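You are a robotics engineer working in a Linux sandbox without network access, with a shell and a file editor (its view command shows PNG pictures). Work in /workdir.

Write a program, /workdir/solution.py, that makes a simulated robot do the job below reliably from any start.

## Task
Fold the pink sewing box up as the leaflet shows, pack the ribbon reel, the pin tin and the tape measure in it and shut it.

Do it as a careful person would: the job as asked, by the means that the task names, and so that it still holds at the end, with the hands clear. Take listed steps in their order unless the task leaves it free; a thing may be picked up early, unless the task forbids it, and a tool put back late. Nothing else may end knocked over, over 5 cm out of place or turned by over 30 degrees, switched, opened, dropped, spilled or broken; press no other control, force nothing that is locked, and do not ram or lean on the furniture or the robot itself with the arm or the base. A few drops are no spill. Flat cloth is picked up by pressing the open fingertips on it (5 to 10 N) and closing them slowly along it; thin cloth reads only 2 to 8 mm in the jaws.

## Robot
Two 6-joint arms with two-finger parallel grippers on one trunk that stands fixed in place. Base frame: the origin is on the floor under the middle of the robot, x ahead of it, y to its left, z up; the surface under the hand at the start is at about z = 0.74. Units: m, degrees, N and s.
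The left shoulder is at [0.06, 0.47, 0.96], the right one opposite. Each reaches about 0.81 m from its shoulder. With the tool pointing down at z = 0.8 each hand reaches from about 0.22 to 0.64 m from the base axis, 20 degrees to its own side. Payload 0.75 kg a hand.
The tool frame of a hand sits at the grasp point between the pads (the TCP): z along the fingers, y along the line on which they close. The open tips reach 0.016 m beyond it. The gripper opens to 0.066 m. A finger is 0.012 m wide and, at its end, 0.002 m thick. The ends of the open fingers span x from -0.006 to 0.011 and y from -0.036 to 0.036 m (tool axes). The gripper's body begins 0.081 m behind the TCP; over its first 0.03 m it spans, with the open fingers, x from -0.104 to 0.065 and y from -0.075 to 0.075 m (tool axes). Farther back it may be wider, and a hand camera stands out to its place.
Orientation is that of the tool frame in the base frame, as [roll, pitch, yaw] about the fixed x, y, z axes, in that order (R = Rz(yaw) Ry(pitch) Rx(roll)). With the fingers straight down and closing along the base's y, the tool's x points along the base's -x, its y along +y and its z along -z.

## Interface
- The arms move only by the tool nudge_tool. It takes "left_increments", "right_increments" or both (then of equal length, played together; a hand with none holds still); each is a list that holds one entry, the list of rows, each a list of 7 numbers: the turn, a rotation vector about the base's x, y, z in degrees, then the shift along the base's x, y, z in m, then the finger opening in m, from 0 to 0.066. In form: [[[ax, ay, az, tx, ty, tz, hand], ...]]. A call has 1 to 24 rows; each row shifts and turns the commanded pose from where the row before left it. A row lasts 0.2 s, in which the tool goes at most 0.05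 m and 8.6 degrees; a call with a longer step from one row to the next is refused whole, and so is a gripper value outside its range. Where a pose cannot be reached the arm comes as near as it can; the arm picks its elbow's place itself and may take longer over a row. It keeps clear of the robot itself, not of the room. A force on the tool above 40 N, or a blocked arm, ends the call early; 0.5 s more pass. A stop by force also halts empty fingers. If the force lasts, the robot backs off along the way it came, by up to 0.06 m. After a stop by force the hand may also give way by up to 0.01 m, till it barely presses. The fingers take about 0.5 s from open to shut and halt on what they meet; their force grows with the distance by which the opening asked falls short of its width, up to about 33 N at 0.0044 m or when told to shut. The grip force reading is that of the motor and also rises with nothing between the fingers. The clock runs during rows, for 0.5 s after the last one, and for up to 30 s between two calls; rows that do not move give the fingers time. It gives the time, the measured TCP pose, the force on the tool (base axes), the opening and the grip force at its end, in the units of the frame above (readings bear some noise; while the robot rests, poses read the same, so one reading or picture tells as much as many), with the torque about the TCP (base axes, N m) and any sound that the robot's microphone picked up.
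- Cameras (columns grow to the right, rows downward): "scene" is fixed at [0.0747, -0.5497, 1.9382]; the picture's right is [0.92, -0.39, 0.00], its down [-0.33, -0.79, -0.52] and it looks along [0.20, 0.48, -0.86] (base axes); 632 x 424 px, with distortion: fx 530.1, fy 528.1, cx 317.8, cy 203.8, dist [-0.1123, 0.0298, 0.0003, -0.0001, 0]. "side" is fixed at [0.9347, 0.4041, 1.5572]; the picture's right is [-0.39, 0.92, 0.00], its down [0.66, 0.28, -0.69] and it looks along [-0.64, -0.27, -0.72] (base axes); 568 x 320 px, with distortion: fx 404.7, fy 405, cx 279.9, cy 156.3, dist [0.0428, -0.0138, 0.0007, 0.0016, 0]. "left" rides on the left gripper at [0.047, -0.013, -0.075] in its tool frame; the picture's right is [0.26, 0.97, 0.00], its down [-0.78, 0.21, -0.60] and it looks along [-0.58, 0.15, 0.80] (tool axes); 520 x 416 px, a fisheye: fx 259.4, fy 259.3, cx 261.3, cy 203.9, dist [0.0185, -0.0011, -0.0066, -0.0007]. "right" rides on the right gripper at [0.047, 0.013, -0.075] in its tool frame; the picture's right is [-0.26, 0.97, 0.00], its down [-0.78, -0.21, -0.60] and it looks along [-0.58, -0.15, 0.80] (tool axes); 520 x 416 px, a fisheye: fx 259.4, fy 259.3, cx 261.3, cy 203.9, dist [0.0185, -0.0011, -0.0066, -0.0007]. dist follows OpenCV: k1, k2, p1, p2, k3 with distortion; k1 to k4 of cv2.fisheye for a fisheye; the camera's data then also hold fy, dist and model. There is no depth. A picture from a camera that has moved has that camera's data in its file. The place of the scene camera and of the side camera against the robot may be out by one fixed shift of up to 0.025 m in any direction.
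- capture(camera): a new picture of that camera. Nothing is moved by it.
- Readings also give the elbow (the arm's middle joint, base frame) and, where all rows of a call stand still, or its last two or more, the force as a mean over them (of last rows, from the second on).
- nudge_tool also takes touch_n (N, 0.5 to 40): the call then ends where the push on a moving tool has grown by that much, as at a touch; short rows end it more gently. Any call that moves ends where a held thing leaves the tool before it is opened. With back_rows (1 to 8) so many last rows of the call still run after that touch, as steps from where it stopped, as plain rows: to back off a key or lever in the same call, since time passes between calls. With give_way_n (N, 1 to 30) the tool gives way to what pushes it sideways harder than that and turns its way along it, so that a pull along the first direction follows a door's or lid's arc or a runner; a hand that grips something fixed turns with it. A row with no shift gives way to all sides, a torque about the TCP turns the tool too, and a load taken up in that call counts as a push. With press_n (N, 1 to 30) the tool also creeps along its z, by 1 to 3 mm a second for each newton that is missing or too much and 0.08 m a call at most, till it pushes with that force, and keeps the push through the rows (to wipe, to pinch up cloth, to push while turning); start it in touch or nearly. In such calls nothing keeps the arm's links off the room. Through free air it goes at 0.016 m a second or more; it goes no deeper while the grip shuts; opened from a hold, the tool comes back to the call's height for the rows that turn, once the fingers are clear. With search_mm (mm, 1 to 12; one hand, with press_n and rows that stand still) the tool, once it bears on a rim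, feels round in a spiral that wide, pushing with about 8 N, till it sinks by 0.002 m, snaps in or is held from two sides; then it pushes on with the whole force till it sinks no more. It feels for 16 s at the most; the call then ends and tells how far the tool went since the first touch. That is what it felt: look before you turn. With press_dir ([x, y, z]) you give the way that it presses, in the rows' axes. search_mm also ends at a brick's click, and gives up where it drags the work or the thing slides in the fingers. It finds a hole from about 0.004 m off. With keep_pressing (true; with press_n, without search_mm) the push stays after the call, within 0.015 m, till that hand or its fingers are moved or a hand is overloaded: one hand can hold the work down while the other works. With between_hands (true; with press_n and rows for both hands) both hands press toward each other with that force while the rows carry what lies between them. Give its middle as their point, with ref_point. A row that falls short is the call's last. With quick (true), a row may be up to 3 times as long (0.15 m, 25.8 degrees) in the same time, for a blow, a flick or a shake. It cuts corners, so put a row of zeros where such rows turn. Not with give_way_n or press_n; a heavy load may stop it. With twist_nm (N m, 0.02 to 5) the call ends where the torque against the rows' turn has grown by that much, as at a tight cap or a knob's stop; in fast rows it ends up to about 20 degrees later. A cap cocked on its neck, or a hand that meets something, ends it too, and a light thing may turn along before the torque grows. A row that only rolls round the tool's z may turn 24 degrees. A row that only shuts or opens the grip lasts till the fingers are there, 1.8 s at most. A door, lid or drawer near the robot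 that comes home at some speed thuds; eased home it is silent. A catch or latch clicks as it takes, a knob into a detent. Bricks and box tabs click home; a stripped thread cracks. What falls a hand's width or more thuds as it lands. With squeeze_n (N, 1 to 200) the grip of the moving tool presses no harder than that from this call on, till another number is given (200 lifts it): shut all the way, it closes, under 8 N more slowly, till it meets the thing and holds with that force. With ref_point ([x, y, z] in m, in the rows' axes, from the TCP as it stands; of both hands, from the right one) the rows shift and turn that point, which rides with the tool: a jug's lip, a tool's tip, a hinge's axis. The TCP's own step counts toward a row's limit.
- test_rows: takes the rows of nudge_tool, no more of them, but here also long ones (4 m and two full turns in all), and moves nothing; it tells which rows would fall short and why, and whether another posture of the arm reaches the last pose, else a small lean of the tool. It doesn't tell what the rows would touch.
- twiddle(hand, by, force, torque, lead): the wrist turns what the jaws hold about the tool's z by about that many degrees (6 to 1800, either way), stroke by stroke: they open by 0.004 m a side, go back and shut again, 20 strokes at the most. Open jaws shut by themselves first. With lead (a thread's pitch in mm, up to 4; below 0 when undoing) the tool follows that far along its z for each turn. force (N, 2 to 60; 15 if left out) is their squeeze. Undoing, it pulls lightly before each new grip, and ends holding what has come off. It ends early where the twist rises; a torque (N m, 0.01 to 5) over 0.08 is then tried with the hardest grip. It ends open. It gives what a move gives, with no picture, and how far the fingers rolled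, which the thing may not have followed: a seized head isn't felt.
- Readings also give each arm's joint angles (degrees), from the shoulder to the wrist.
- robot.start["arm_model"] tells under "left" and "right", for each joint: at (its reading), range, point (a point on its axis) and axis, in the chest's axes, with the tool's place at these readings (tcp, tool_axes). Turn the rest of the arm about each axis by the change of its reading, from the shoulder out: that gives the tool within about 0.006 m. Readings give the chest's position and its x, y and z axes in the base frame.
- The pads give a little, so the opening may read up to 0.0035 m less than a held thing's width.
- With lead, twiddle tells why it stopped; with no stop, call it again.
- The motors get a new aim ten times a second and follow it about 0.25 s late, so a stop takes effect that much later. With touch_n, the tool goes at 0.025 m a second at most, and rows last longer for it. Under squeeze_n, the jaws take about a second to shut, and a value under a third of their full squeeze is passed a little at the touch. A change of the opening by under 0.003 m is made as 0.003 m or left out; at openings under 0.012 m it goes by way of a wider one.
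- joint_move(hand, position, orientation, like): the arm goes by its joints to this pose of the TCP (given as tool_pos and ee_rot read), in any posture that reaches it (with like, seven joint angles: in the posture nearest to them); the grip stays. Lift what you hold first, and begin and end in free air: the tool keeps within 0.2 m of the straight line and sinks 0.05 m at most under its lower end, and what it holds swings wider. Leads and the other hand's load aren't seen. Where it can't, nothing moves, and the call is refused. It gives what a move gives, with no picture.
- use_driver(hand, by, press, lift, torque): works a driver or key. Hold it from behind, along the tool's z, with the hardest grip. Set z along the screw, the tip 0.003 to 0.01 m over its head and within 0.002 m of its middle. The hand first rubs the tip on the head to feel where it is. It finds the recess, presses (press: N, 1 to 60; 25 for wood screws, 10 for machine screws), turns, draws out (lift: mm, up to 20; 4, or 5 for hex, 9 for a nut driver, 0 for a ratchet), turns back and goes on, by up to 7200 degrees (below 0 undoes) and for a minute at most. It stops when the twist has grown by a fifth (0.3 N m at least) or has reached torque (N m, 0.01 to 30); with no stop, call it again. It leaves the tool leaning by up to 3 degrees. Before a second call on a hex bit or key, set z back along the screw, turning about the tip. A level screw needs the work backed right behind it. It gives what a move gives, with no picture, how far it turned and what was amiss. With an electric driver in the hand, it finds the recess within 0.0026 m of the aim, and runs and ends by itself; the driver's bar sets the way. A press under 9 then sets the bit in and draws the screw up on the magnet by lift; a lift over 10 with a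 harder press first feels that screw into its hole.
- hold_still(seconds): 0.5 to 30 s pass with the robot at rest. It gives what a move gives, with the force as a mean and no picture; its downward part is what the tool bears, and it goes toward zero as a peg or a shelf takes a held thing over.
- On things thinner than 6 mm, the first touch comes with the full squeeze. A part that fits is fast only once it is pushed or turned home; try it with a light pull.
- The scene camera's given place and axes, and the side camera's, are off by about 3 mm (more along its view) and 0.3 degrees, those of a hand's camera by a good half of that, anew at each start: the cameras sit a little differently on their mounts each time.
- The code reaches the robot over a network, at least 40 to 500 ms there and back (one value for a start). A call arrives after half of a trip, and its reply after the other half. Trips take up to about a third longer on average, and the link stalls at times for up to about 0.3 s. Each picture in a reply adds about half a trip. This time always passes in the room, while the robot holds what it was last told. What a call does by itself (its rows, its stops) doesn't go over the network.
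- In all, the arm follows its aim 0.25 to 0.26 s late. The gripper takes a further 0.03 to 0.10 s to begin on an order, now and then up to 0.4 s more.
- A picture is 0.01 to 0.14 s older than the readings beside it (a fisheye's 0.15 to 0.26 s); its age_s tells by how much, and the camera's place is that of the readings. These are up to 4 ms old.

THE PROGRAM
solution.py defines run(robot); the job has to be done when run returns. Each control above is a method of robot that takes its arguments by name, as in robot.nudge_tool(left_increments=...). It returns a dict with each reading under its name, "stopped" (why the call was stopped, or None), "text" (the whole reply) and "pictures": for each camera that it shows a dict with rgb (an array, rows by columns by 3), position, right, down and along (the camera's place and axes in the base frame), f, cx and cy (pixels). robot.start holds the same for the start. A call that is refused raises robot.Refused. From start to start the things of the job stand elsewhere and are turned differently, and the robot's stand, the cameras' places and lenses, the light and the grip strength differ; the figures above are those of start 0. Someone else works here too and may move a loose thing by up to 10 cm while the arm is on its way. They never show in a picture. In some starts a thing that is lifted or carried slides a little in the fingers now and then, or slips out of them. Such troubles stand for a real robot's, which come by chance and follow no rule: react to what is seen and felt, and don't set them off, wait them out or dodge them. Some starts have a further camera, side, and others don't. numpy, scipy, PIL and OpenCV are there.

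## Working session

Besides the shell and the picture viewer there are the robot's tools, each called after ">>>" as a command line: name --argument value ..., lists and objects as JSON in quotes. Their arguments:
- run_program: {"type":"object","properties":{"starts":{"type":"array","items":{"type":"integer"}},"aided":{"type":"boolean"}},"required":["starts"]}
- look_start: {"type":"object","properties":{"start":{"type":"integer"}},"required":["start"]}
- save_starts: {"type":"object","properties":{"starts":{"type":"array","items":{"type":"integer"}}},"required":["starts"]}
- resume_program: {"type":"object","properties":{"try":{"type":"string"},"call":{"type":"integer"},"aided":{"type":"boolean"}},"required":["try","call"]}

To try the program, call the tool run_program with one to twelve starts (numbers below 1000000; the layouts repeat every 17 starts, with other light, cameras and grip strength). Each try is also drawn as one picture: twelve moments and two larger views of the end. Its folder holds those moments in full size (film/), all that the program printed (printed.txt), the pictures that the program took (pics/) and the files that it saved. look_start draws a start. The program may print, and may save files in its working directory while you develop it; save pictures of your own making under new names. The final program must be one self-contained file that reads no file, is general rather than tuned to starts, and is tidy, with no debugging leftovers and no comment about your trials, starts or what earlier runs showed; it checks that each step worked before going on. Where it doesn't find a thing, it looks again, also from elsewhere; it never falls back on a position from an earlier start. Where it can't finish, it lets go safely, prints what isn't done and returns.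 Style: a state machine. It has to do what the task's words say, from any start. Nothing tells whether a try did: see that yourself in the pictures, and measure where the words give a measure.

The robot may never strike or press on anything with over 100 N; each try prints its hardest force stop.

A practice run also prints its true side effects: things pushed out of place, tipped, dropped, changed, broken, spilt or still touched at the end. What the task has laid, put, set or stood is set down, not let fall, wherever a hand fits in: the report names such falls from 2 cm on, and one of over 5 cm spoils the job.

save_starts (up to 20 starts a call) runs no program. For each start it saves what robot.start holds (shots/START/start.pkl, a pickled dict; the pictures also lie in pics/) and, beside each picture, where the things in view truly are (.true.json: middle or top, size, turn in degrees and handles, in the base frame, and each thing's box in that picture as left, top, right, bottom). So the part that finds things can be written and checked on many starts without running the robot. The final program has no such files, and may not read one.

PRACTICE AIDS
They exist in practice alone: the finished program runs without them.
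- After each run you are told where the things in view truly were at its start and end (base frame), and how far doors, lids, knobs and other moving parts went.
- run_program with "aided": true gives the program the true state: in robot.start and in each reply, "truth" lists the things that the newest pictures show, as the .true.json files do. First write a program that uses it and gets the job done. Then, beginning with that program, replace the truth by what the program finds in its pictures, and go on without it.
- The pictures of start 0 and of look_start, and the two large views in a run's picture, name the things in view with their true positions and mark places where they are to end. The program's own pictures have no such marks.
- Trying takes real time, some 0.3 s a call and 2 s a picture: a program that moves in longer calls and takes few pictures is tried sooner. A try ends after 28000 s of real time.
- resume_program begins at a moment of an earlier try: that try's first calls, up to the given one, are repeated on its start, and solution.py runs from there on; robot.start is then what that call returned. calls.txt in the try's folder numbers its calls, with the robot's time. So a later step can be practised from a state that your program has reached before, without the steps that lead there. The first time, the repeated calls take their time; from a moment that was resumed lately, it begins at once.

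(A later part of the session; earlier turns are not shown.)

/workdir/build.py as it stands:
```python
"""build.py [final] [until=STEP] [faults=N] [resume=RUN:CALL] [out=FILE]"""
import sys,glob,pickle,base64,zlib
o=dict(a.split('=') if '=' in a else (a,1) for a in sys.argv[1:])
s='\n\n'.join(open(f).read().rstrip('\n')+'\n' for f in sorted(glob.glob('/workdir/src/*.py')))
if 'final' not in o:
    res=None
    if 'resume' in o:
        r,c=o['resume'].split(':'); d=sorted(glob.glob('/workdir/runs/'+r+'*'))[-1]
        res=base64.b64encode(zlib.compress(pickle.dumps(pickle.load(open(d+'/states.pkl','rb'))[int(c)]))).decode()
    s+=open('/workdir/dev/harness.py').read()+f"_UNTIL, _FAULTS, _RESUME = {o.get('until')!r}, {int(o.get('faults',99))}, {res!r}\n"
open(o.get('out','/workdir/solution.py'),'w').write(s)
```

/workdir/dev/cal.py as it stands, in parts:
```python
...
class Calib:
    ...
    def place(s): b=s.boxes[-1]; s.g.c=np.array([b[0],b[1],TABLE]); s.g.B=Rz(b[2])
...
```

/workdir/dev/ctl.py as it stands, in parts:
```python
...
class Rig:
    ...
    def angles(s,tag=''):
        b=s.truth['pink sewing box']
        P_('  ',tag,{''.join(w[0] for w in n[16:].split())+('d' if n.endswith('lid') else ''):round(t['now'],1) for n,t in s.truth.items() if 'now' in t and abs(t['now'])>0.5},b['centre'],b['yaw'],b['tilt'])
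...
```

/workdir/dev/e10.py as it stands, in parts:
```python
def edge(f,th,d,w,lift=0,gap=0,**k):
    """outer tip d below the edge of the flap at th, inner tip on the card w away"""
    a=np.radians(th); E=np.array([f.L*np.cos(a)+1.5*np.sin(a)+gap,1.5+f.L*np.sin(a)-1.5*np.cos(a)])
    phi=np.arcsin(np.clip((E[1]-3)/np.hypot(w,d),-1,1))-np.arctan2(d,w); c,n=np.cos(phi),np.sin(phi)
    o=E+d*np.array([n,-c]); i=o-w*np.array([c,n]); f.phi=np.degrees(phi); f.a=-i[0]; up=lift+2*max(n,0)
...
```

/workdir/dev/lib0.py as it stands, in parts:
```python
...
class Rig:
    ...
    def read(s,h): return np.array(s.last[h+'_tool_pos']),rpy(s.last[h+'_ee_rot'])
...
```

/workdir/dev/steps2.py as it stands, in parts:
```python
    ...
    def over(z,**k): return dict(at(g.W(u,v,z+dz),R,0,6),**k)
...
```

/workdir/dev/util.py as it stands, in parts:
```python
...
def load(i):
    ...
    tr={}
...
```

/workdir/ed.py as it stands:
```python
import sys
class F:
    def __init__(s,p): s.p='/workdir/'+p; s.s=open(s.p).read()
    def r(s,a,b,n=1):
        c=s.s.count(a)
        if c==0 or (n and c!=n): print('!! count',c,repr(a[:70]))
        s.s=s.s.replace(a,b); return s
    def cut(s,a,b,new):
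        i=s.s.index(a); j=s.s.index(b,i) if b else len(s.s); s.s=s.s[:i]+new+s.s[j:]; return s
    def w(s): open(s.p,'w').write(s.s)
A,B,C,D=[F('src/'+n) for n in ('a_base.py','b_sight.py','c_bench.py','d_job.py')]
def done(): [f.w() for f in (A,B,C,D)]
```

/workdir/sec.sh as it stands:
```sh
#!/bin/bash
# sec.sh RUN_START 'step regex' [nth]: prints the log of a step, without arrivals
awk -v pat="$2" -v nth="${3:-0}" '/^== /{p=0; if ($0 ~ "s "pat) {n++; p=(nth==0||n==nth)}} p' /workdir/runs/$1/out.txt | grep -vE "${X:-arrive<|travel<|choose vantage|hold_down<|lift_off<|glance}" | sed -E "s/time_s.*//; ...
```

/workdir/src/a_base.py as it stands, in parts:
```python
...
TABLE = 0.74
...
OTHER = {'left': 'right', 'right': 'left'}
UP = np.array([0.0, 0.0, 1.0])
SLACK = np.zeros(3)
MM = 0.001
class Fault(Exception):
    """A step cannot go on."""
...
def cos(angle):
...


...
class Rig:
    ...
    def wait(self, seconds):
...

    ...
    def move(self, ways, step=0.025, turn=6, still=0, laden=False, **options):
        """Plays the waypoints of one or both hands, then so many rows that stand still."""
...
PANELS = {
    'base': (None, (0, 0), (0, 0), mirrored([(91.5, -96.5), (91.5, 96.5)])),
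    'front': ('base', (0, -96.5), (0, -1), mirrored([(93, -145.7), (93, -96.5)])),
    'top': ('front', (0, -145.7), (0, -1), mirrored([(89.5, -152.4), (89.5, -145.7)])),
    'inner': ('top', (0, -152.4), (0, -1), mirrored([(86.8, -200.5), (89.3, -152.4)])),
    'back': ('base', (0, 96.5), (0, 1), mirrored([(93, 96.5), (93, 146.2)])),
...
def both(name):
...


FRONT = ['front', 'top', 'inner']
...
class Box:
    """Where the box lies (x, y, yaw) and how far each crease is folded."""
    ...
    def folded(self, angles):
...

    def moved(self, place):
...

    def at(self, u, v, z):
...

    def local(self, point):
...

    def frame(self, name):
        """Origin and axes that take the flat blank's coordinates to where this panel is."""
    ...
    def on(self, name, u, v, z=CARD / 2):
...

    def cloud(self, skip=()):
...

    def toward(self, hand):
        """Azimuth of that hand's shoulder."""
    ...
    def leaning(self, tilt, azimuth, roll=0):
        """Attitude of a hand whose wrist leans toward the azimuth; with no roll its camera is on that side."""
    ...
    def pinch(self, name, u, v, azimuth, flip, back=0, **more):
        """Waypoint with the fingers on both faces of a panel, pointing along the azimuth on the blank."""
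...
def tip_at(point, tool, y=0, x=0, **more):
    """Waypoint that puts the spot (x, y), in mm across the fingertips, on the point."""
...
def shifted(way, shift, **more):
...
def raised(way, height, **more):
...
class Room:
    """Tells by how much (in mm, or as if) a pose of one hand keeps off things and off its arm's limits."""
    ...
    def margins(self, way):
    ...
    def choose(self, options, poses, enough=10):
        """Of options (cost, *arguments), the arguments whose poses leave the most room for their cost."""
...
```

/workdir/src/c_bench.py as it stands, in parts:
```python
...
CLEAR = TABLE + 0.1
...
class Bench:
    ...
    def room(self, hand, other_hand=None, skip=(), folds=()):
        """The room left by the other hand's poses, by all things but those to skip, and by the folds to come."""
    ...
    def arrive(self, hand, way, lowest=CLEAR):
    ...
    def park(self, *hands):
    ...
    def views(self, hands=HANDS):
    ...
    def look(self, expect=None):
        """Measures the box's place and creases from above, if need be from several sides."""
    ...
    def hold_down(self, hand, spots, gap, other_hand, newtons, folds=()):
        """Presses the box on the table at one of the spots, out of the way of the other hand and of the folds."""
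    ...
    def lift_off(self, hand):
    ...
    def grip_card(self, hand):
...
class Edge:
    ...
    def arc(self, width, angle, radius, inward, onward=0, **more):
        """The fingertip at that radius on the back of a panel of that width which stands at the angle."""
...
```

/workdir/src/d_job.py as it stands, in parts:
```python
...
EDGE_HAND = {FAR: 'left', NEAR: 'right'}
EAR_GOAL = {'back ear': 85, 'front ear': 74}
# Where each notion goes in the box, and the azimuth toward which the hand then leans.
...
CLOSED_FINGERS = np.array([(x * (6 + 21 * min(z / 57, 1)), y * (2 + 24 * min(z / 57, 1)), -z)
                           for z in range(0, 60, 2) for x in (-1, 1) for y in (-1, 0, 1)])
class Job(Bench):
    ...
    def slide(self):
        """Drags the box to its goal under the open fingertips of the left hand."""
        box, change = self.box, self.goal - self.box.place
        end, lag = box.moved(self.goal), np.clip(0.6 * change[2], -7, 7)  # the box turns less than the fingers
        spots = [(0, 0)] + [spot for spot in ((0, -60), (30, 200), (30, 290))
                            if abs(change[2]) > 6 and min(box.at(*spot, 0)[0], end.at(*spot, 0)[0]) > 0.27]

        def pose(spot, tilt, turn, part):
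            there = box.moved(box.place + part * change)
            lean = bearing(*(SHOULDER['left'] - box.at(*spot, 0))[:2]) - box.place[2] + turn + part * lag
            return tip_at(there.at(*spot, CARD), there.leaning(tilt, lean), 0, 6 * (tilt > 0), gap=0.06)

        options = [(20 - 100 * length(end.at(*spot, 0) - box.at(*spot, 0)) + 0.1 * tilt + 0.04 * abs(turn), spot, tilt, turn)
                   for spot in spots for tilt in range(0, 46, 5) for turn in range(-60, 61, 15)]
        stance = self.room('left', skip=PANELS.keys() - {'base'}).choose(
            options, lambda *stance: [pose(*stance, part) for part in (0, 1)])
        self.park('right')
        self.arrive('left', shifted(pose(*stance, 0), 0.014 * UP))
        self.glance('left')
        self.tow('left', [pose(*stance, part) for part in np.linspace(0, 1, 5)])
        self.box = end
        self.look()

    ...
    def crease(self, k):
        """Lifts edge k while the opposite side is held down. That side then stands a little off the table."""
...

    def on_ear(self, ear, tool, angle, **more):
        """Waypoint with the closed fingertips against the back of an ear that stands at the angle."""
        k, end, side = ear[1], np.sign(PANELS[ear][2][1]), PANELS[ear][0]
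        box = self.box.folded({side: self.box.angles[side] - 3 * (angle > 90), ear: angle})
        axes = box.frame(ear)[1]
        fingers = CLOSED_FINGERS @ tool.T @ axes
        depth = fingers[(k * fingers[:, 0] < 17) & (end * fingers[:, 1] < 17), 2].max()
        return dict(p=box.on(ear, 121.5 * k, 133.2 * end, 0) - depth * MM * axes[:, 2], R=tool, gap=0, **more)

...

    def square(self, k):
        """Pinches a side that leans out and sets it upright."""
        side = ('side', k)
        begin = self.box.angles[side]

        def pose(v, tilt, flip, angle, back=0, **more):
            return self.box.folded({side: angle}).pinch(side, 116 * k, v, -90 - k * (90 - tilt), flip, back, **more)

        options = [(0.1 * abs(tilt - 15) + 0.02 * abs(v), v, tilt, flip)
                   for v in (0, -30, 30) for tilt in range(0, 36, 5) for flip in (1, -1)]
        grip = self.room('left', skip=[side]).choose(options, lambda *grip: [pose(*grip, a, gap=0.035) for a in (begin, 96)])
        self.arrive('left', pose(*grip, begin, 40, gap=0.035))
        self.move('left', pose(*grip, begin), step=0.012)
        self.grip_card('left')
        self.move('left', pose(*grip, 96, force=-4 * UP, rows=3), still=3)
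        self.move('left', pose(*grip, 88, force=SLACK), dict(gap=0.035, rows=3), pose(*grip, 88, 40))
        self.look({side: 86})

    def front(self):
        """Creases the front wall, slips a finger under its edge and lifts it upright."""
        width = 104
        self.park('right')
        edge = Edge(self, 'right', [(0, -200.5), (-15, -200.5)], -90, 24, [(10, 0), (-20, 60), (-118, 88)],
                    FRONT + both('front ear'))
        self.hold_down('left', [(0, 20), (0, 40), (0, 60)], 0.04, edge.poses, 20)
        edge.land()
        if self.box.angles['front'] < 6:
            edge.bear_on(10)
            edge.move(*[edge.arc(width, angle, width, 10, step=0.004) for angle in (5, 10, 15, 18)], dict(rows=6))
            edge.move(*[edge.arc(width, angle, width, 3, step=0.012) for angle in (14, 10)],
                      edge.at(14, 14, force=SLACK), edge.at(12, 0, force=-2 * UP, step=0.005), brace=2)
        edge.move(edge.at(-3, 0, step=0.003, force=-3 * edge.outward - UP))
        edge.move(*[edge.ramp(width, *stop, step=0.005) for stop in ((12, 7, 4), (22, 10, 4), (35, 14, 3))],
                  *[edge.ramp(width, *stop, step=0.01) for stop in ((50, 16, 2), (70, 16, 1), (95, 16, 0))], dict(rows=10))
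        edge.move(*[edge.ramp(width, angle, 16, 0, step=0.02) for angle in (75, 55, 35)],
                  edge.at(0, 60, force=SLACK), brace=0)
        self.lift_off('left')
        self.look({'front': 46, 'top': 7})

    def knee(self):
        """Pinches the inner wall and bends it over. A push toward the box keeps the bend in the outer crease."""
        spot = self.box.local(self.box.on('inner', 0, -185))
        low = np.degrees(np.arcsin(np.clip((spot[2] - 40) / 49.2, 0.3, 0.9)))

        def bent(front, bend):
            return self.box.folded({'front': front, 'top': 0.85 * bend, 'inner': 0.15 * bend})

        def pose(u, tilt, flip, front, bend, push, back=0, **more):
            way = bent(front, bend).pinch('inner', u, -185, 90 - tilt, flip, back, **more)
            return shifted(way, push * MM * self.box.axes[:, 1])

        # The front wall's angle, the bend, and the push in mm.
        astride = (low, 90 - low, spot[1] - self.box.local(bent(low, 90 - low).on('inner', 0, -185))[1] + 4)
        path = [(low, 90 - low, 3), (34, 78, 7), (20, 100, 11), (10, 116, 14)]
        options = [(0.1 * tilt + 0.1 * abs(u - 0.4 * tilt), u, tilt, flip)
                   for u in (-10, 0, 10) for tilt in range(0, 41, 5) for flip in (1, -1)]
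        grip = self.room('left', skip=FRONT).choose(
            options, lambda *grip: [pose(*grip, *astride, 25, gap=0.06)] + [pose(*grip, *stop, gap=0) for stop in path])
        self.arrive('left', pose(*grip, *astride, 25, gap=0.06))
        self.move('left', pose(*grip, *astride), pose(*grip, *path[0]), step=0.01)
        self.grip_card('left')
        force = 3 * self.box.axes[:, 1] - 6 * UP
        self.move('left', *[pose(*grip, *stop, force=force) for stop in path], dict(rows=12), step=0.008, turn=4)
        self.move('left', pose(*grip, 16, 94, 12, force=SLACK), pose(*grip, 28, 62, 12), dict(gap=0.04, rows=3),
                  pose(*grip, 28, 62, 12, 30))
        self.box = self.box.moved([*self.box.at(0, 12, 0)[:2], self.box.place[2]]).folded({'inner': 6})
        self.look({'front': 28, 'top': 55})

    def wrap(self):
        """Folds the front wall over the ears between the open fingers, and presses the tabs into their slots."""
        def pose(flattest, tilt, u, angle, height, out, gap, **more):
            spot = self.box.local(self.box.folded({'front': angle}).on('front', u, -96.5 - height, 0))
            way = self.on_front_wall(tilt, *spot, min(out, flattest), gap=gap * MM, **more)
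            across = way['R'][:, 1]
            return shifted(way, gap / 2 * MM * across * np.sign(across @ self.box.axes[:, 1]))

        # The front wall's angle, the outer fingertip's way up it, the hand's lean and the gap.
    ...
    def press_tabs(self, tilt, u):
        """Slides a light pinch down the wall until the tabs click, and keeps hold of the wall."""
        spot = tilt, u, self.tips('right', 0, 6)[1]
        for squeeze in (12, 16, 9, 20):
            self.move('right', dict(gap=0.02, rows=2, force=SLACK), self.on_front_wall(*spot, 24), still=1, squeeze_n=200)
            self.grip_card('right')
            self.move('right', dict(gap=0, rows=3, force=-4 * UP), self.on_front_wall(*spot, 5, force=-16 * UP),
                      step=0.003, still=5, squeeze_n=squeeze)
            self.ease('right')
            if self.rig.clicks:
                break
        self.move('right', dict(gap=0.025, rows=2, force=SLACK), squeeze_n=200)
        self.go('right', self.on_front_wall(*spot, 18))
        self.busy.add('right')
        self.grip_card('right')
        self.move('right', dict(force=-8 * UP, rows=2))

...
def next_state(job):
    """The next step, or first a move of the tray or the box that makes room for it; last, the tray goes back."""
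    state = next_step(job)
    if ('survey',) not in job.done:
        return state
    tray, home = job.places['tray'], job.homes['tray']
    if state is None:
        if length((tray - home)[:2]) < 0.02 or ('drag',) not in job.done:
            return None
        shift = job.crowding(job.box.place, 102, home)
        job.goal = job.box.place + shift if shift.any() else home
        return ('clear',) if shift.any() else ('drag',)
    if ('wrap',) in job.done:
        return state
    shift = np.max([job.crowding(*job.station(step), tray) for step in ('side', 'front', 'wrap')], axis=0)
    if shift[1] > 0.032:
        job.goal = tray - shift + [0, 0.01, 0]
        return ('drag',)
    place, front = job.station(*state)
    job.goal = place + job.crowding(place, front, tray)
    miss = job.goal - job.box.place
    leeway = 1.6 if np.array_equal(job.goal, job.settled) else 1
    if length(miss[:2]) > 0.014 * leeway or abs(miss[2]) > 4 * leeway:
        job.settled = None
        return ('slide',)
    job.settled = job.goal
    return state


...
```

```bash
cd /workdir && for r in runs/04[01]_* runs/039_*; do echo $r $(grep -E 'knee:' $r/out.txt | grep -vE 'arrive|travel|choose' | sed -E 's/.*F(\[[^]]*\]) w([0-9.]*) \|\|/\1 w\2/' | tr '\n' ';'); done; for r in runs/04[01]_*; do echo $r $(./sec.sh ${r#runs/} front | grep -E 'fr:|in:' | sed -E 's/.*\|\|//; s/LOOK.*d\([^)]*\)//; s/ [sfb][+-]:[-0-9/?]*//g' | tr '\n' ';'); done
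```

```text
runs/040_start14 [-9 16 3] w59.8;[-9 14 2] w2.1 box+[-2 -10 1] fr:43 to:26 in:20;[8 -12 0] w1.9 box+[0 6 -2] fr:7 to:34 in:76;[7 -14 -4] w39.9 box+[3 -2 0] fr:25 to:16 in:41;
runs/040_start16 [-8 16 3] w59.9;[6 -14 -1] w2.2 box+[-1 -15 1] fr:44 to:24 in:19;[5 -12 -2] w2.0 box+[0 7 -1] fr:8 in:86;[7 -20 -5] w40.0 box+[4 -1 0] fr:25 to:11 in:46;
runs/040_start3
runs/040_start5 [0 -2 4] w59.8;[-3 6 3] w2.0 box+[-1 -11 2] fr:40 to:29 in:19;[6 -11 0] w1.8 box+[1 4 -2] fr:8 to:31 in:79;[0 2 -7] w39.8 box+[4 -4 1] fr:27 to:15 in:42;
runs/040_start7 [-8 17 2] w61.4;[0 -1 5] w2.0 box+[-2 -11 2] fr:41 to:26 in:20;[4 -13 0] w1.8 box+[1 3 -2] fr:10 to:30 in:78;[6 -17 -4] w39.8 box+[4 -3 0] fr:28 to:14 in:42;
runs/040_start9 [-6 16 2] w60.1;[-5 14 3] w1.9 box+[0 -12 1] fr:43 to:27 in:18;[4 -12 0] w1.9 box+[0 2 0] fr:7 to:32 in:78;[3 -7 -5] w40.0 box+[3 -2 -1] fr:26 to:15 in:41;
runs/041_start13 [6 -16 -4] w60.1;[1 -5 -1] w2.3 box+[-2 2 1] fr:44 to:18 in:26;[2 -5 5] w2.0 box+[1 28 -1] fr:3 to:16 in:106;[7 -13 -4] w39.9 box+[1 -10 -1] fr:24 to:7 in:59;
runs/041_start14 [10 -19 -2] w60.1;[8 -12 0] w1.9 box+[1 2 0] fr:50 to:17 in:22;[3 -3 5] w1.9 box+[-1 29 0] fr:4 to:20 in:101;[5 -7 -4] w39.9 box+[0 -12 0] fr:25 to:10 in:54;
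runs/041_start3 [6 -16 -4] w59.8;[-2 4 3] w1.8 fr:50 to:10 in:31 s-:84;[2 -4 5] w1.8 box+[0 32 0] fr:5 in:108;[5 -14 -4] w39.8 box+[1 -14 0] fr:25 to:3 in:60;
runs/041_start7 [10 -18 -3] w60.0;[7 -12 0] w1.8 box+[-1 2 0] fr:50 to:24 in:15;[2 -3 6] w1.8 box+[2 21 0] fr:4 to:106;[-1 2 -6] w39.8 box+[-1 -10 0] fr:25 to:59 in:7;
runs/041_start9 [9 -18 -3] w59.8;[-1 0 4] w3.1 box+[-4 11 2] fr:38 to:22 in:22;[2 -3 5] w1.9 box+[2 14 -2] fr:5 in:99;[0 0 -6] w40.0 box+[2 -11 0] fr:26 to:10 in:55;
runs/039_start1
runs/039_start14
runs/039_start16
runs/039_start2
runs/039_start4
runs/039_start9
runs/040_start14 to:30 in:21; to:12 in:8; fr:88 to:21 in:13; fr:46 to:13 in:8; fr:50/46 to:15/13 in:0/8;
runs/040_start16 fr:5 to:23 in:15; fr:0 to:8 in:1; fr:91 to:17 in:7; fr:48 to:9 in:1; fr:52/48 to:1/9;
runs/040_start3
runs/040_start5 to:27 in:16; to:10 in:3; fr:89 to:19 in:8; fr:47 to:11 in:4; fr:47/47 to:13/11 in:0/4;
runs/040_start7 fr:4 to:28 in:18; fr:1 to:11 in:6; fr:88 to:18 in:11; fr:46 to:12 in:7; fr:49/46 to:13/12 in:0/7;
runs/040_start9 to:30 in:18; to:12 in:6; fr:89 to:20 in:10; fr:46 to:12 in:6; fr:51/46 to:11/12 in:0/6;
runs/041_start13 fr:91 to:11 in:9; fr:49 to:1 in:1; fr:49/49;
runs/041_start14 to:22 in:27; to:8 in:11; fr:89 to:14 in:17; fr:47 to:9 in:12; fr:51/47 to:12/9 in:0/12;
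runs/041_start3 to:15 in:39; to:3 in:18; fr:89 to:9 in:27; fr:46 to:3 in:18; fr:49/46 to:15/3 in:0/18 w-:-9?1;
runs/041_start7 to:29 in:18; to:12 in:6; fr:89 to:20 in:10; fr:47 to:12 in:6; fr:50/47 to:13/12 in:0/6;
runs/041_start9 fr:5 to:20 in:15; fr:0 to:6 in:0; fr:91 to:16 in:7; fr:48 to:7 in:1; fr:49/48 to:6/7;
```

```bash
cd /workdir && cat > _e.py <<'EOF'
from ed import *
D.cut("    def knee(self):", "    def wrap(self):", '''    def knee(self):
        """Pinches the inner wall and bends it over. Bearing down on the raised wall puts the bend in the outer crease."""
        behind, spot = self.box.axes[:, 1], self.box.local(self.box.on('inner', 0, -185))
        low = np.degrees(np.arcsin(np.clip((spot[2] - 40) / 49.2, 0.3, 0.9)))

        def bent(front, slope):
            inner = min((slope - front) / 2, 17)
            return self.box.folded({'front': front, 'top': slope - front - inner, 'inner': inner})

        def pose(u, tilt, flip, front, slope, push, lift, back=0, **more):
            way = bent(front, slope).pinch('inner', u, -185, 90 - tilt, flip, back, **more)
            return shifted(way, (push * behind + lift * UP) * MM)

        # The slopes of the front wall and of the inner wall, and how many mm the hand is behind and above its place.
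        astride = (low, 90, spot[1] - self.box.local(bent(low, 90).on('inner', 0, -185))[1] + 4, 0)
        rise = [(low, 90, 3, 0), (62, 98, 3, 5), (76, 114, 3, 5), (82, 126, 3, 5)]
        fall = [(78, 128, 3, 2), (60, 130, 3, 2), (40, 130, 6, 2), (14, 128, 9, 2)]
        options = [(0.1 * tilt + 0.1 * abs(u - 0.4 * tilt), u, tilt, flip)
                   for u in (-10, 0, 10) for tilt in range(0, 41, 5) for flip in (1, -1)]
        grip = self.room('left', skip=FRONT).choose(options, lambda *grip: [
            pose(*grip, *astride, 25, gap=0.06), *[pose(*grip, *stop, gap=0) for stop in rise + fall]])
        self.arrive('left', pose(*grip, *astride, 25, gap=0.06))
        self.move('left', pose(*grip, *astride), pose(*grip, *rise[0]), step=0.01)
        self.grip_card('left')
        self.move('left', *[pose(*grip, *stop) for stop in rise], step=0.008, turn=4, still=1)
        for stop, newtons in zip(fall, (6, 6, 3, 3)):
            self.move('left', pose(*grip, *stop, force=2 * behind - newtons * UP, rows=3), step=0.008, turn=4)
        self.move('left', dict(rows=12), pose(*grip, 16, 110, 9, 0, force=SLACK), pose(*grip, 28, 90, 9, 0),
                  dict(gap=0.04, rows=3), pose(*grip, 28, 90, 9, 0, 30))
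        self.box = self.box.moved([*self.box.at(0, 9, 0)[:2], self.box.place[2]]).folded({'inner': 6})
        self.look({'front': 28, 'top': 55})

''')
D.r("""            edge.move(*[edge.arc(width, angle, width, 10, step=0.004) for angle in (5, 10, 15, 18)], dict(rows=6))
""", """            edge.move(*[edge.arc(width, angle, width, inward, step=0.004)
                        for angle, inward in ((5, 10), (10, 9), (14, 7), (17, 6))], dict(rows=6))
""")
D.r("if abs(change[2]) > 6 and", "if abs(change[2]) > YAW_LEEWAY and")
D.r("abs(miss[2]) > 4 * leeway", "abs(miss[2]) > YAW_LEEWAY * leeway")
D.r("EAR_GOAL = {", "YAW_LEEWAY = 4.5\nEAR_GOAL = {")
D.r("""            if self.rig.clicks:
                break
""", """            if self.rig.clicks:
                break
        else:
            raise Fault('the tabs did not click home')
""")
done()
EOF
python3 _e.py; X='travel<|choose vantage' ./sec.sh 041_start7 'ears back' 1 | cut -c1-200; python3 - <<'EOF'
import pickle
d=pickle.load(open('/workdir/runs/041_start7/views.pkl','rb'))
print([(i,v['call'],v['cam']) for i,v in enumerate(d['views']) if 175<v['call']<210])
EOF
ls runs/041_start7 runs/041_start7/film; ls runs/041_start7/pics | wc -l
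```

```text
== call 181 304s ears back ear 
   choose ears:1300 left [10 129 0] 45 straight 
   choose ears:1300 left [10 114 0] 14 straight 
   choose hold_down<ears:1305 right [0 -60 42 -93] 13 hand 
  183 312s arrive<hold_down<ears:1305 |R [1 -57 20] e[1 -1 -1] F[-7 -7 5] w39.6 ||
  184 313s arrive<hold_down<ears:1305 |R [2 -55 22] e[2 0 1] F[10 10 -7] w39.6 ||
  185 314s arrive<hold_down<ears:1305 |R [-1 -55 22] e[-1 1 1] F[9 10 -7] w39.6 ||
  186 316s hold_down<ears:1305 |R [1 -53 12] e[1 2 5] F[-9 -9 12] w39.6 || box+[2 1 0]
  187 318s hold_down<ears:1305 |R [1 -54 12] e[1 2 1] F[11 11 17] w39.6 ||
  glance v74 [1.9 1.2 0.2] vs truth [-1.9 -2.  -0.1]
  191 322s arrive<ears:1308 |L [136 111 30] e[1 -1 2] F[3 -3 4] w0.0 |R [-1 -55 12] e[1 2 1] F[9 10 18] w39.6 ||
  192 323s arrive<ears:1308 |L [136 113 28] e[1 1 0] F[3 -2 4] w0.0 |R [-1 -55 12] e[1 2 1] F[10 10 18] w39.6 ||
  193 324s arrive<ears:1308 |L [133 113 27] e[-1 1 -1] F[-11 6 2] w0.0 |R [-1 -55 12] e[1 2 1] F[10 10 18] w39.6 ||
  194 328s ears:1309 |L [67 64 35] e[-1 1 0] F[-9 10 3] w0.0 |R [-1 -55 12] e[1 2 1] F[9 9 17] w39.6 || b+:151
  196 338s ears:1312 |L [67 126 98] e[-2 0 -2] F[-1 0 -7] w0.0 |R [-1 -55 12] e[1 1 1] F[9 8 18] w39.6 || s+:83 b+:89
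  197 340s arrive<ears:1308 |L [-130 119 29] e[-1 1 0] F[2 -2 6] w0.0 |R [-1 -55 12] e[1 1 1] F[7 10 18] w39.6 ||
  198 341s arrive<ears:1308 |L [-129 117 29] e[-1 -1 0] F[-5 6 4] w0.0 |R [-1 -55 12] e[1 1 1] F[8 9 19] w39.6 ||
   !! STOP 199 
  199 344s ears:1309 |L [-55 120 31] e[0 0 0] F[3 -6 -1] w0.0 |R [8 -65 14] e[10 -8 3] F[-6 -7 2] w39.6 || box+[32 -15 -2] s-:93 b-:14
   !! FAULT ears back ear stopped in row 13 (left hand)
[(70, 178, 'left'), (71, 179, 'right'), (72, 180, 'scene'), (73, 181, 'side'), (74, 188, 'right'), (75, 189, 'scene'), (76, 190, 'side'), (77, 206, 'left'), (78, 207, 'right'), (79, 208, 'scene'), (80, 209, 'side')]
runs/041_start7:
calls.txt
film
film.png
out.txt
pics
printed.txt
solution.py
states.pkl
views.pkl

runs/041_start7/film:
00_0s.png
01_72s.png
02_142s.png
03_294s.png
04_399s.png
05_447s.png
06_529s.png
07_616s.png
08_688s.png
09_729s.png
10_808s.png
11_923s.png
418
```

```bash
cd /workdir && for r in runs/04[01]_*; do for k in back front; do echo ${r#runs/} $k $(X='travel<|choose vantage|hold_down<|lift_off|glance|LOOK' ./sec.sh ${r#runs/} "ears $k" | grep -E 'choose|\|\| ' | sed -E 's/.*choose ears:[0-9]* [a-z]* (\[[^]]*\]).*/\1/; s/.*\|\|//' | tr '\n' ';'); done; done
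```

```text
040_start14 back [10 134 0];[10 134 0]; b+:150; s+:83 b+:88; s-:89 b-:149; s-:81 b-:88;
040_start14 front [40 -122 45];[15 -122 0]; s+:79 f+:136; box+[-2 -1 0] f+:80; s-:86 f-:146; s-:80 f-:86;
040_start16 back [10 133 0];[10 133 0]; box+[-2 -2 0] b+:151; s+:82 b+:87; s-:88 b-:141; s-:85 b-:84;[10 132 0];[10 132 0]; b+:156; s+:80 b+:93; b-:154; s-:80 b-:92;
040_start16 front [40 -123 45];[15 -123 0]; s+:77 f+:-8; s+:79 f+:141; f+:83; s-:90 f-:148; s-:81 f-:88;
040_start3 back
040_start3 front
040_start5 back [15 127 0];[10 127 0]; b+:149; s+:83 b+:87; box+[14 -20 -3] s-:85 b-:144; s-:81 b-:86;[10 130 0]; b-:160; s-:83 b-:96;
040_start5 front [30 -119 45];[10 -119 0]; s+:81 f+:140; f+:83; f-:-17; s-:91 f-:143; s-:88 f-:84;
040_start7 back [10 129 0];[10 114 0]; b+:149; s+:82 b+:88; s-:89 b-:151; s-:81 b-:89;
040_start7 front [35 -124 45];[10 -124 0]; s+:77 f+:140; f+:82; s-:92 f-:141; s-:83 f-:84;
040_start9 back [15 127 0];[5 127 0]; box+[-5 -10 1] s+:89 b+:151; s+:86 b+:88; b-:131; b-:77;[10 124 0]; s-:78 b-:157; s-:75 b-:93;
040_start9 front [45 -110 45];[10 -125 0]; s+:84 f+:140; f+:82; s-:84 f-:148; s-:79 f-:87;
041_start13 back [15 126 0];[10 81 0]; b+:147; s+:83 b+:87; box+[13 -6 -4] ba:-5 s-:112 b-:16; ba:0 s-:86 b-:6;[5 132 0]; box+[2 -2 0] b-:156; s-:82 b-:91;
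041_start13 front [40 -147 0];[10 -102 0]; s+:78 f+:138; f+:81; s-:92 f-:144; s-:83 f-:85;
041_start14 back [10 135 0];[10 135 0]; s+:90 b+:148; s+:84 b+:87; box+[19 -11 -10] ba:-4 s-:109 b-:16; ba:0 s-:86 b-:3;[10 133 0]; box+[7 -7 -2] s-:78 b-:161; s-:75 b-:95;
041_start14 front [50 -105 45];[15 -120 -45]; s+:80 f+:136; f+:80; s-:86 f-:153; s-:76 f-:90;
041_start3 back [10 130 0];[10 115 0]; b+:154; s+:81 b+:90; box+[14 -6 -5] s-:109 b-:-0; s-:86 b-:2;[10 137 0]; box+[22 -10 -7] ba:-3 s-:106 b-:17; ba:0 s-:86 b-:12;[10 132 0]; box+[-1 -3 1] s-:80 b-:155; s-:78 b-:89;
041_start3 front [50 -107 45];[10 -122 0]; s+:77 f+:143; f+:85; s-:92 f-:140; s-:86 f-:82;
041_start7 back [10 129 0];[10 114 0]; b+:151; s+:83 b+:89; box+[32 -15 -2] s-:93 b-:14;[10 135 0]; b-:159; s-:80 b-:94;
041_start7 front [45 -102 45];[15 -117 0]; s+:80 f+:137; f+:80; s-:89 f-:146; s-:83 f-:86;
041_start9 back [15 130 0];[5 130 0]; s+:83 b+:152; b+:90; box+[19 -35 -3] s-:86 b-:134; b-:78;[10 132 0]; b-:139; s-:80 b-:82;
041_start9 front [50 -148 0];[10 -118 0]; s+:73; s+:71; s+:84 f+:132; f+:78; box+[2 1 0] s-:92 f-:139; s-:82 f-:82;
```

```bash
cd /workdir && cat > _e.py <<'EOF'
from ed import *
D.cut("    def on_ear(self", "    def square(self", '''    def on_ear(self, ear, angle, gap, *lean):
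        """Waypoint with the outer fingertip, or both if they are closed, on the back of an ear that stands at the angle."""
        k, end, side = ear[1], np.sign(PANELS[ear][2][1]), PANELS[ear][0]
        box = self.box.folded({side: self.box.angles[side] - 3 * (angle > 90), ear: angle})
        tool, axes = box.leaning(*lean), box.frame(ear)[1]
        outer = gap / 2 / MM * np.sign(k * tool[:, 1] @ box.axes[:, 0])
        height = np.interp(angle, [50, 90], [16, 30]) if gap else 30
        fingers = CLOSED_FINGERS[outer * CLOSED_FINGERS[:, 1] >= 0] @ tool.T @ axes
        depth = fingers[(k * fingers[:, 0] < 47 - height) & (end * fingers[:, 1] < 17), 2].max()
        return tip_at(box.on(ear, (91.5 + height) * k, 133.2 * end, -depth), tool, outer, gap=gap)

    def ear_stances(self, ear, hand):
        """Gaps and attitudes, with their costs. A flat back ear digs into the back wall unless it is pushed low down."""
        if hand == 'left' and self.box.angles[ear] < 40:
            return [(0.1 * tilt + 0.4 * max(10 - tilt * cos(abs(turn) + 27), 0), 0.054, tilt, 90 - 63 * ear[1] + turn, side - turn)
                    for tilt in range(0, 25, 4) for turn in range(-120, 121, 20) for side in (90, -90)]
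        return [(0.1 * abs(tilt - 12) + 0.02 * abs(turn) + 0.01 * abs(roll), 0, tilt, self.box.toward(hand) + turn, roll)
                for tilt in range(0, 51, 5) for turn in range(-60, 61, 15) for roll in (0, 45, -45)]

    def ears(self, kind):
        """Sweeps the two ears at one end of the box inward."""
        hand, end = ('left', 1) if kind == 'back ear' else ('right', -1)
        furthest = (153 if hand == 'left' else 142) + 4 * (self.tries['ears', kind] > 1)
        ears = [ear for ear in both(kind) if self.box.angles[ear] < EAR_GOAL[kind]]
        behind = {ear: self.box.angles[ear] - (20 if self.box.angles[ear] > 40 else 28) for ear in ears}
        stances, poses = {}, []
        self.park(hand)
        for ear in ears:
            def sweep(*stance):
                return [self.on_ear(ear, angle, *stance) for angle in (behind[ear], 60, furthest)]

            stances[ear] = self.room(hand, skip=[ear, PANELS[ear][0]]).choose(self.ear_stances(ear, hand), sweep)
            poses += sweep(*stances[ear])
        held = OTHER[hand] in self.busy
        if not held:
            spots = [(u, -end * v) for u, v in ((0, 45), (0, 60), (20, 45), (-20, 45), (0, 30), (-20, 75))]
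            self.hold_down(OTHER[hand], spots, 0.04, poses, 18, [dict.fromkeys(ears, angle) for angle in (90, 120, 150)])
        for ear, stance in stances.items():
            begin = self.box.angles[ear]
            self.arrive(hand, self.on_ear(ear, behind[ear], *stance))
            self.move(hand, *[self.on_ear(ear, angle, *stance) for angle in np.linspace(begin, furthest, 11)], step=0.012)
            self.rig.wait(6)
            back = [self.on_ear(ear, angle, *stance) for angle in np.linspace(furthest, 55, 5)]
            self.move(hand, *back, raised(back[-1], CLEAR))
        if not held:
            self.lift_off(OTHER[hand])
        self.look(dict.fromkeys(ears, 88))

''')
done()
EOF
python3 _e.py; cat mockall.sh; time ./mockall.sh 1 2>&1 | tail -40 | cut -c1-200; grep -h 'choose \(knee\|ears\)' /tmp/mock/*_1/out.txt | grep left | sed 's/cpu.*//' | awk '{$1="";print}' | sort | uniq -c | sort -k2 | cut -c1-70
```

```text
#!/bin/bash
# mockall.sh [seed] [layouts]
S=${1:-0}; shift; LS=${@:-$(seq 0 16)}
export OMP_NUM_THREADS=1 OPENBLAS_NUM_THREADS=1
echo $LS | tr ' ' '\n' | xargs -P2 -I{} sh -c "python3 /workdir/dev/mock2.py {} $S >/dev/null"
for L in $LS; do echo "#$L $(grep -E '== call.*(slide|drag|clear)' /tmp/mock/${L}_$S/out.txt | sed "s/.*s \(.\).*\[/\1[/; s/\. */ /g" | tr '\n' ' ') $(grep '== end' /tmp/mock/${L}_$S/out.txt | cut -c8-)"; grep -E "!!" /tmp/mock/${L}_$S/out.txt | grep -v "FAULT.*XXX" | sed "s/:[0-9]*//; s/cpu.*//" | awk '!s[$0]++' | cut -c6-${W:-150} | head -${N:-6}; done
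#3 s[422 125 10 ] s[385 135 3 ] s[395 50 15 ]  call 242 722s cpu 6 (462 97 13.0)
 WARN arrive<ears {'box left': 3}
 WARN arrive<ears {'box left': 4}
#4 s[375 125 10 ] s[341 125 10 ] s[375 125 10 ] s[360 135 3 ] s[361 50 15 ]  call 259 778s cpu 7 (326 126 20.0)
 WARN arrive<ears {'leaflet left': 12, 'box left': 3}
#5 s[375 125 10 ] s[367 135 3 ] s[390 50 15 ]  call 249 753s cpu 7 (355 100 15.0)
 WARN arrive<ears {'box left': 4}
 WARN arrive<ears {'box left': 3}
#6 d[ 435 -234 65 ] s[437 125 10 ] s[387 135 3 ] s[397 60 15 ] c[393 2  74 8  16 3] d[ 435 -164 65 ]  call 267 794s cpu 6 (477 201 -2.0)
 WARN arrive<ears {'box left': 4}
oose plan_carry<pack right [-156 24 -16 38 250] 2 things 
#7 s[399 125 10 ] s[385 135 3 ] s[395 50 15 ]  call 244 740s cpu 6 (439 140 25.0)
 WARN arrive<ears {'box left': 4}
#8 s[375 125 10 ] s[367 135 3 ] s[390 50 15 ]  call 245 736s cpu 6 (355 109 9.0)
 WARN arrive<ears {'box left': 3}
 WARN arrive<ears {'box left': 4}
#9 s[375 125 10 ] s[367 135 3 ] s[390 50 15 ]  call 245 738s cpu 6 (355 49 -3.0)
 WARN arrive<ears {'box left': 3}
 WARN arrive<ears {'box left': 4}
#10 s[413 125 10 ] s[385 135 3 ] s[395 50 15 ]  call 242 720s cpu 5 (453 109 -3.0)
 WARN arrive<ears {'box left': 3}
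 WARN arrive<ears {'box left': 4}
#11 s[419 125 10 ] s[385 135 3 ] s[395 75 15 ]  call 241 716s cpu 6 (459 173 -8.0)
 WARN arrive<ears {'box left': 3}
oose plan_carry<pack right [-177 28 -10 46 235] 2 reach 
#12 s[406 125 10 ] s[385 135 3 ] s[395 50 15 ]  call 249 742s cpu 5 (446 192 -2.0)
 WARN arrive<ears {'box left': 3}
#13 s[375 125 10 ] s[362 135 3 ] s[385 50 15 ]  call 255 770s cpu 7 (350 156 28.0)
 WARN arrive<ears {'box left': 4}
#14 s[438 130 10 ] s[388 145 3 ] s[398 65 15 ]  call 242 723s cpu 6 (478 197 -1.0)
 WARN arrive<ears {'box left': 4}
oose ears right [0 50 -106 45] 2 shoulder 
#15 s[375 125 10 ] s[385 135 3 ] s[395 50 15 ]  call 243 727s cpu 6 (404 82 -2.0)
 WARN arrive<ears {'box left': 3}
#16 d[ 434 -243 -123 ] s[460 125 10 ] s[410 135 3 ]  call 105 315s cpu 3 (500 267 -9.0)
 WARN arrive<ears {'box left': 4}
 WARN arrive<ears {'box left': 3}
 NOROOM ears [(-5, 'reach', '[0 45 -123 45]'), (-9, 'straight', '[0 50 -123 45]'), (-9, 'shoulder', '[0 50 -108 45]')]
 FAULT ears front ear the right hand has no room [1309, 1917, 455]
 NOROOM ears [(-5, 'reach', '[0 45 -123 45]'), (-8, 'straight', '[0 50 -123 45]'), (-9, 'shoulder', '[0 50 -108 45]')]
      1  ears:1309 left [0 0 33 210] 10 stand
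      2  ears:1309 left [0 0 33 210] 12 stand
      2  ears:1309 left [0 0 33 210] 13 stand
      2  ears:1309 left [0 0 33 210] 8 stand
      3  ears:1309 left [0 0 33 210] 9 stand
      1  ears:1309 left [0 10 128 0] 16 straight
      1  ears:1309 left [0 10 132 0] 19 straight
      1  ears:1309 left [0 12 153 90] 15 straight
      1  ears:1309 left [0 12 27 -90] 22 leaflet
      1  ears:1309 left [0 12 27 -90] 24 roll
      1  ears:1309 left [0 12 27 -90] 25 roll
      2  ears:1309 left [0 12 27 -90] 26 roll
      1  ears:1309 left [0 12 27 -90] 29 roll
      1  ears:1309 left [0 12 27 90] 40 reach
      1  ears:1309 left [0 12 27 90] 61 leaflet
      2  ears:1309 left [0 12 27 90] 66 reach
      4  ears:1309 left [0 12 27 90] 67 reach
      1  ears:1309 left [0 12 27 90] 68 reach
      1  ears:1309 left [0 12 27 90] 70 reach
      1  ears:1309 left [0 4 153 90] 10 stand
      3  ears:1309 left [0 4 153 90] 11 stand
      1  ears:1309 left [0 4 153 90] 12 stand
      1  ears:1309 left [0 4 53 10] 10 stand
      1  ears:1309 left [0 8 27 -90] 12 leaflet
      1  knee:1385 left [-10 10 1] 10 straight
      1  knee:1385 left [-10 5 1] 13 reach
      2  knee:1385 left [-10 5 1] 8 reach
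      1  knee:1385 left [0 10 1] 10 straight
      1  knee:1385 left [10 10 1] 5 reach
      2  knee:1385 left [10 35 -1] 10 straight
      4  knee:1385 left [10 35 -1] 11 things
      1  knee:1385 left [10 35 -1] 5 straight
      1  knee:1385 left [10 35 -1] 6 straight
      1  knee:1385 left [10 35 -1] 8 straight
      1  knee:1385 left [10 35 -1] 9 straight
real	0m55.088s
user	1m47.004s
sys	0m1.120s
```

```bash
cd /workdir && cat > _e.py <<'EOF'
from ed import *
D.r("[50, 90], [16, 30]", "[50, 90], [20, 30]")
D.r("0.1 * tilt + 0.4 * max(10 - tilt * cos(abs(turn) + 27), 0), 0.054,", "0.1 * tilt + max(10 - tilt * cos(abs(turn) + 27), 0), 0.06,")
D.r("(20 if self.box.angles[ear] > 40 else 28)", "(20 if self.box.angles[ear] > 40 else 25)")
done()
EOF
python3 _e.py; python3 build.py final out=/tmp/fin.py; cat > /tmp/k.py <<'EOF'
exec(open('/tmp/fin.py').read())
class A: pass
arm=A(); arm.hand='left'; arm.offset=np.zeros(6)
for x,y,yaw in ((.36,.135,3),(.385,.135,3),(.40,.135,3),(.385,.12,3),(.385,.15,3),(.385,.17,3),(.385,.135,8),(.385,.135,-2)):
    box=Box((x,y,yaw)).folded({n:88 for n in both('side')+both('front ear')+both('back ear')})
    c=box.cloud(FRONT); room=Room(arm,c[c[:,2]>TABLE+.008],[],0.7)
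    def pose(u,tilt,flip,front,slope,push,lift,back=0,**m):
        inner=min((slope-front)/2,17)
        return shifted(box.folded({'front':front,'top':slope-front-inner,'inner':inner}).pinch('inner',u,-185,90-tilt,flip,back,**m),(push*box.axes[:,1]+lift*UP)*MM)
    stops=[(35,90,-12,0,25),(35,90,3,0),(62,98,3,5),(76,114,3,5),(82,126,3,5),(78,128,3,2),(60,130,3,2),(40,130,6,2),(14,128,9,2)]
    for g in ((0,0,1),(0,10,1),(10,35,-1)):
        ms=[room.margins(pose(*g,*s,gap=0)) for s in stops]
        print(x,y,yaw,g,'reach',int(min(m['reach'] for m in ms)),'straight',[int(m.get('straight',-99)) for m in ms],'things',int(min(m.get('things',99) for m in ms)),'roll',int(min(m.get('roll',99) for m in ms)))
EOF
python3 /tmp/k.py
```

```text
0.36 0.135 3 (0, 0, 1) reach -9 straight [141, 126, 99, 56, 37, 36, 34, 32, 30] things 23 roll 105
0.36 0.135 3 (0, 10, 1) reach 9 straight [121, 109, 82, 33, 9, 7, 6, 5, 2] things 19 roll 92
0.36 0.135 3 (10, 35, -1) reach 45 straight [96, 87, 65, 25, 13, 14, 17, 18, 18] things 9 roll 40
0.385 0.135 3 (0, 0, 1) reach -23 straight [151, 134, 105, 62, 43, 41, 39, 38, 36] things 23 roll 109
0.385 0.135 3 (0, 10, 1) reach -2 straight [126, 114, 86, 38, 14, 13, 11, 10, 7] things 19 roll 100
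0.385 0.135 3 (10, 35, -1) reach 36 straight [95, 87, 64, 22, 7, 9, 12, 13, 13] things 9 roll 38
0.4 0.135 3 (0, 0, 1) reach -31 straight [163, 140, 109, 65, 46, 44, 43, 41, 39] things 23 roll 112
0.4 0.135 3 (0, 10, 1) reach -10 straight [131, 117, 89, 41, 18, 16, 14, 13, 10] things 19 roll 103
0.4 0.135 3 (10, 35, -1) reach 30 straight [96, 87, 63, 21, 4, 6, 8, 10, 10] things 9 roll 37
0.385 0.12 3 (0, 0, 1) reach -99 straight [-99, 143, 110, 64, 43, 41, 39, 37, 36] things 23 roll 99
0.385 0.12 3 (0, 10, 1) reach -15 straight [135, 120, 90, 40, 15, 12, 10, 9, 7] things 19 roll 104
0.385 0.12 3 (10, 35, -1) reach 22 straight [101, 91, 68, 25, 8, 9, 11, 12, 12] things 9 roll 44
0.385 0.15 3 (0, 0, 1) reach -11 straight [141, 127, 101, 60, 43, 42, 40, 38, 36] things 23 roll 108
0.385 0.15 3 (0, 10, 1) reach 10 straight [119, 108, 82, 36, 15, 13, 12, 11, 8] things 19 roll 95
0.385 0.15 3 (10, 35, -1) reach 50 straight [91, 82, 60, 19, 7, 10, 13, 14, 14] things 9 roll 32
0.385 0.17 3 (0, 0, 1) reach 4 straight [132, 120, 96, 58, 44, 43, 41, 39, 36] things 23 roll 105
0.385 0.17 3 (0, 10, 1) reach 26 straight [112, 101, 77, 33, 15, 15, 14, 12, 9] things 19 roll 91
0.385 0.17 3 (10, 35, -1) reach 68 straight [85, 77, 55, 16, 8, 11, 15, 16, 16] things 9 roll 24
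0.385 0.135 8 (0, 0, 1) reach -29 straight [159, 138, 106, 58, 36, 34, 32, 31, 29] things 23 roll 107
0.385 0.135 8 (0, 10, 1) reach -11 straight [133, 119, 89, 37, 8, 6, 4, 2, 1] things 19 roll 101
0.385 0.135 8 (10, 35, -1) reach 22 straight [105, 95, 72, 30, 14, 15, 16, 17, 18] things 9 roll 51
0.385 0.135 -2 (0, 0, 1) reach -16 straight [145, 130, 104, 65, 50, 48, 47, 45, 42] things 23 roll 110
0.385 0.135 -2 (0, 10, 1) reach 7 straight [120, 108, 83, 39, 21, 20, 19, 17, 14] things 19 roll 99
0.385 0.135 -2 (10, 35, -1) reach 51 straight [86, 78, 56, 14, 2, 5, 8, 10, 10] things 9 roll 22
```

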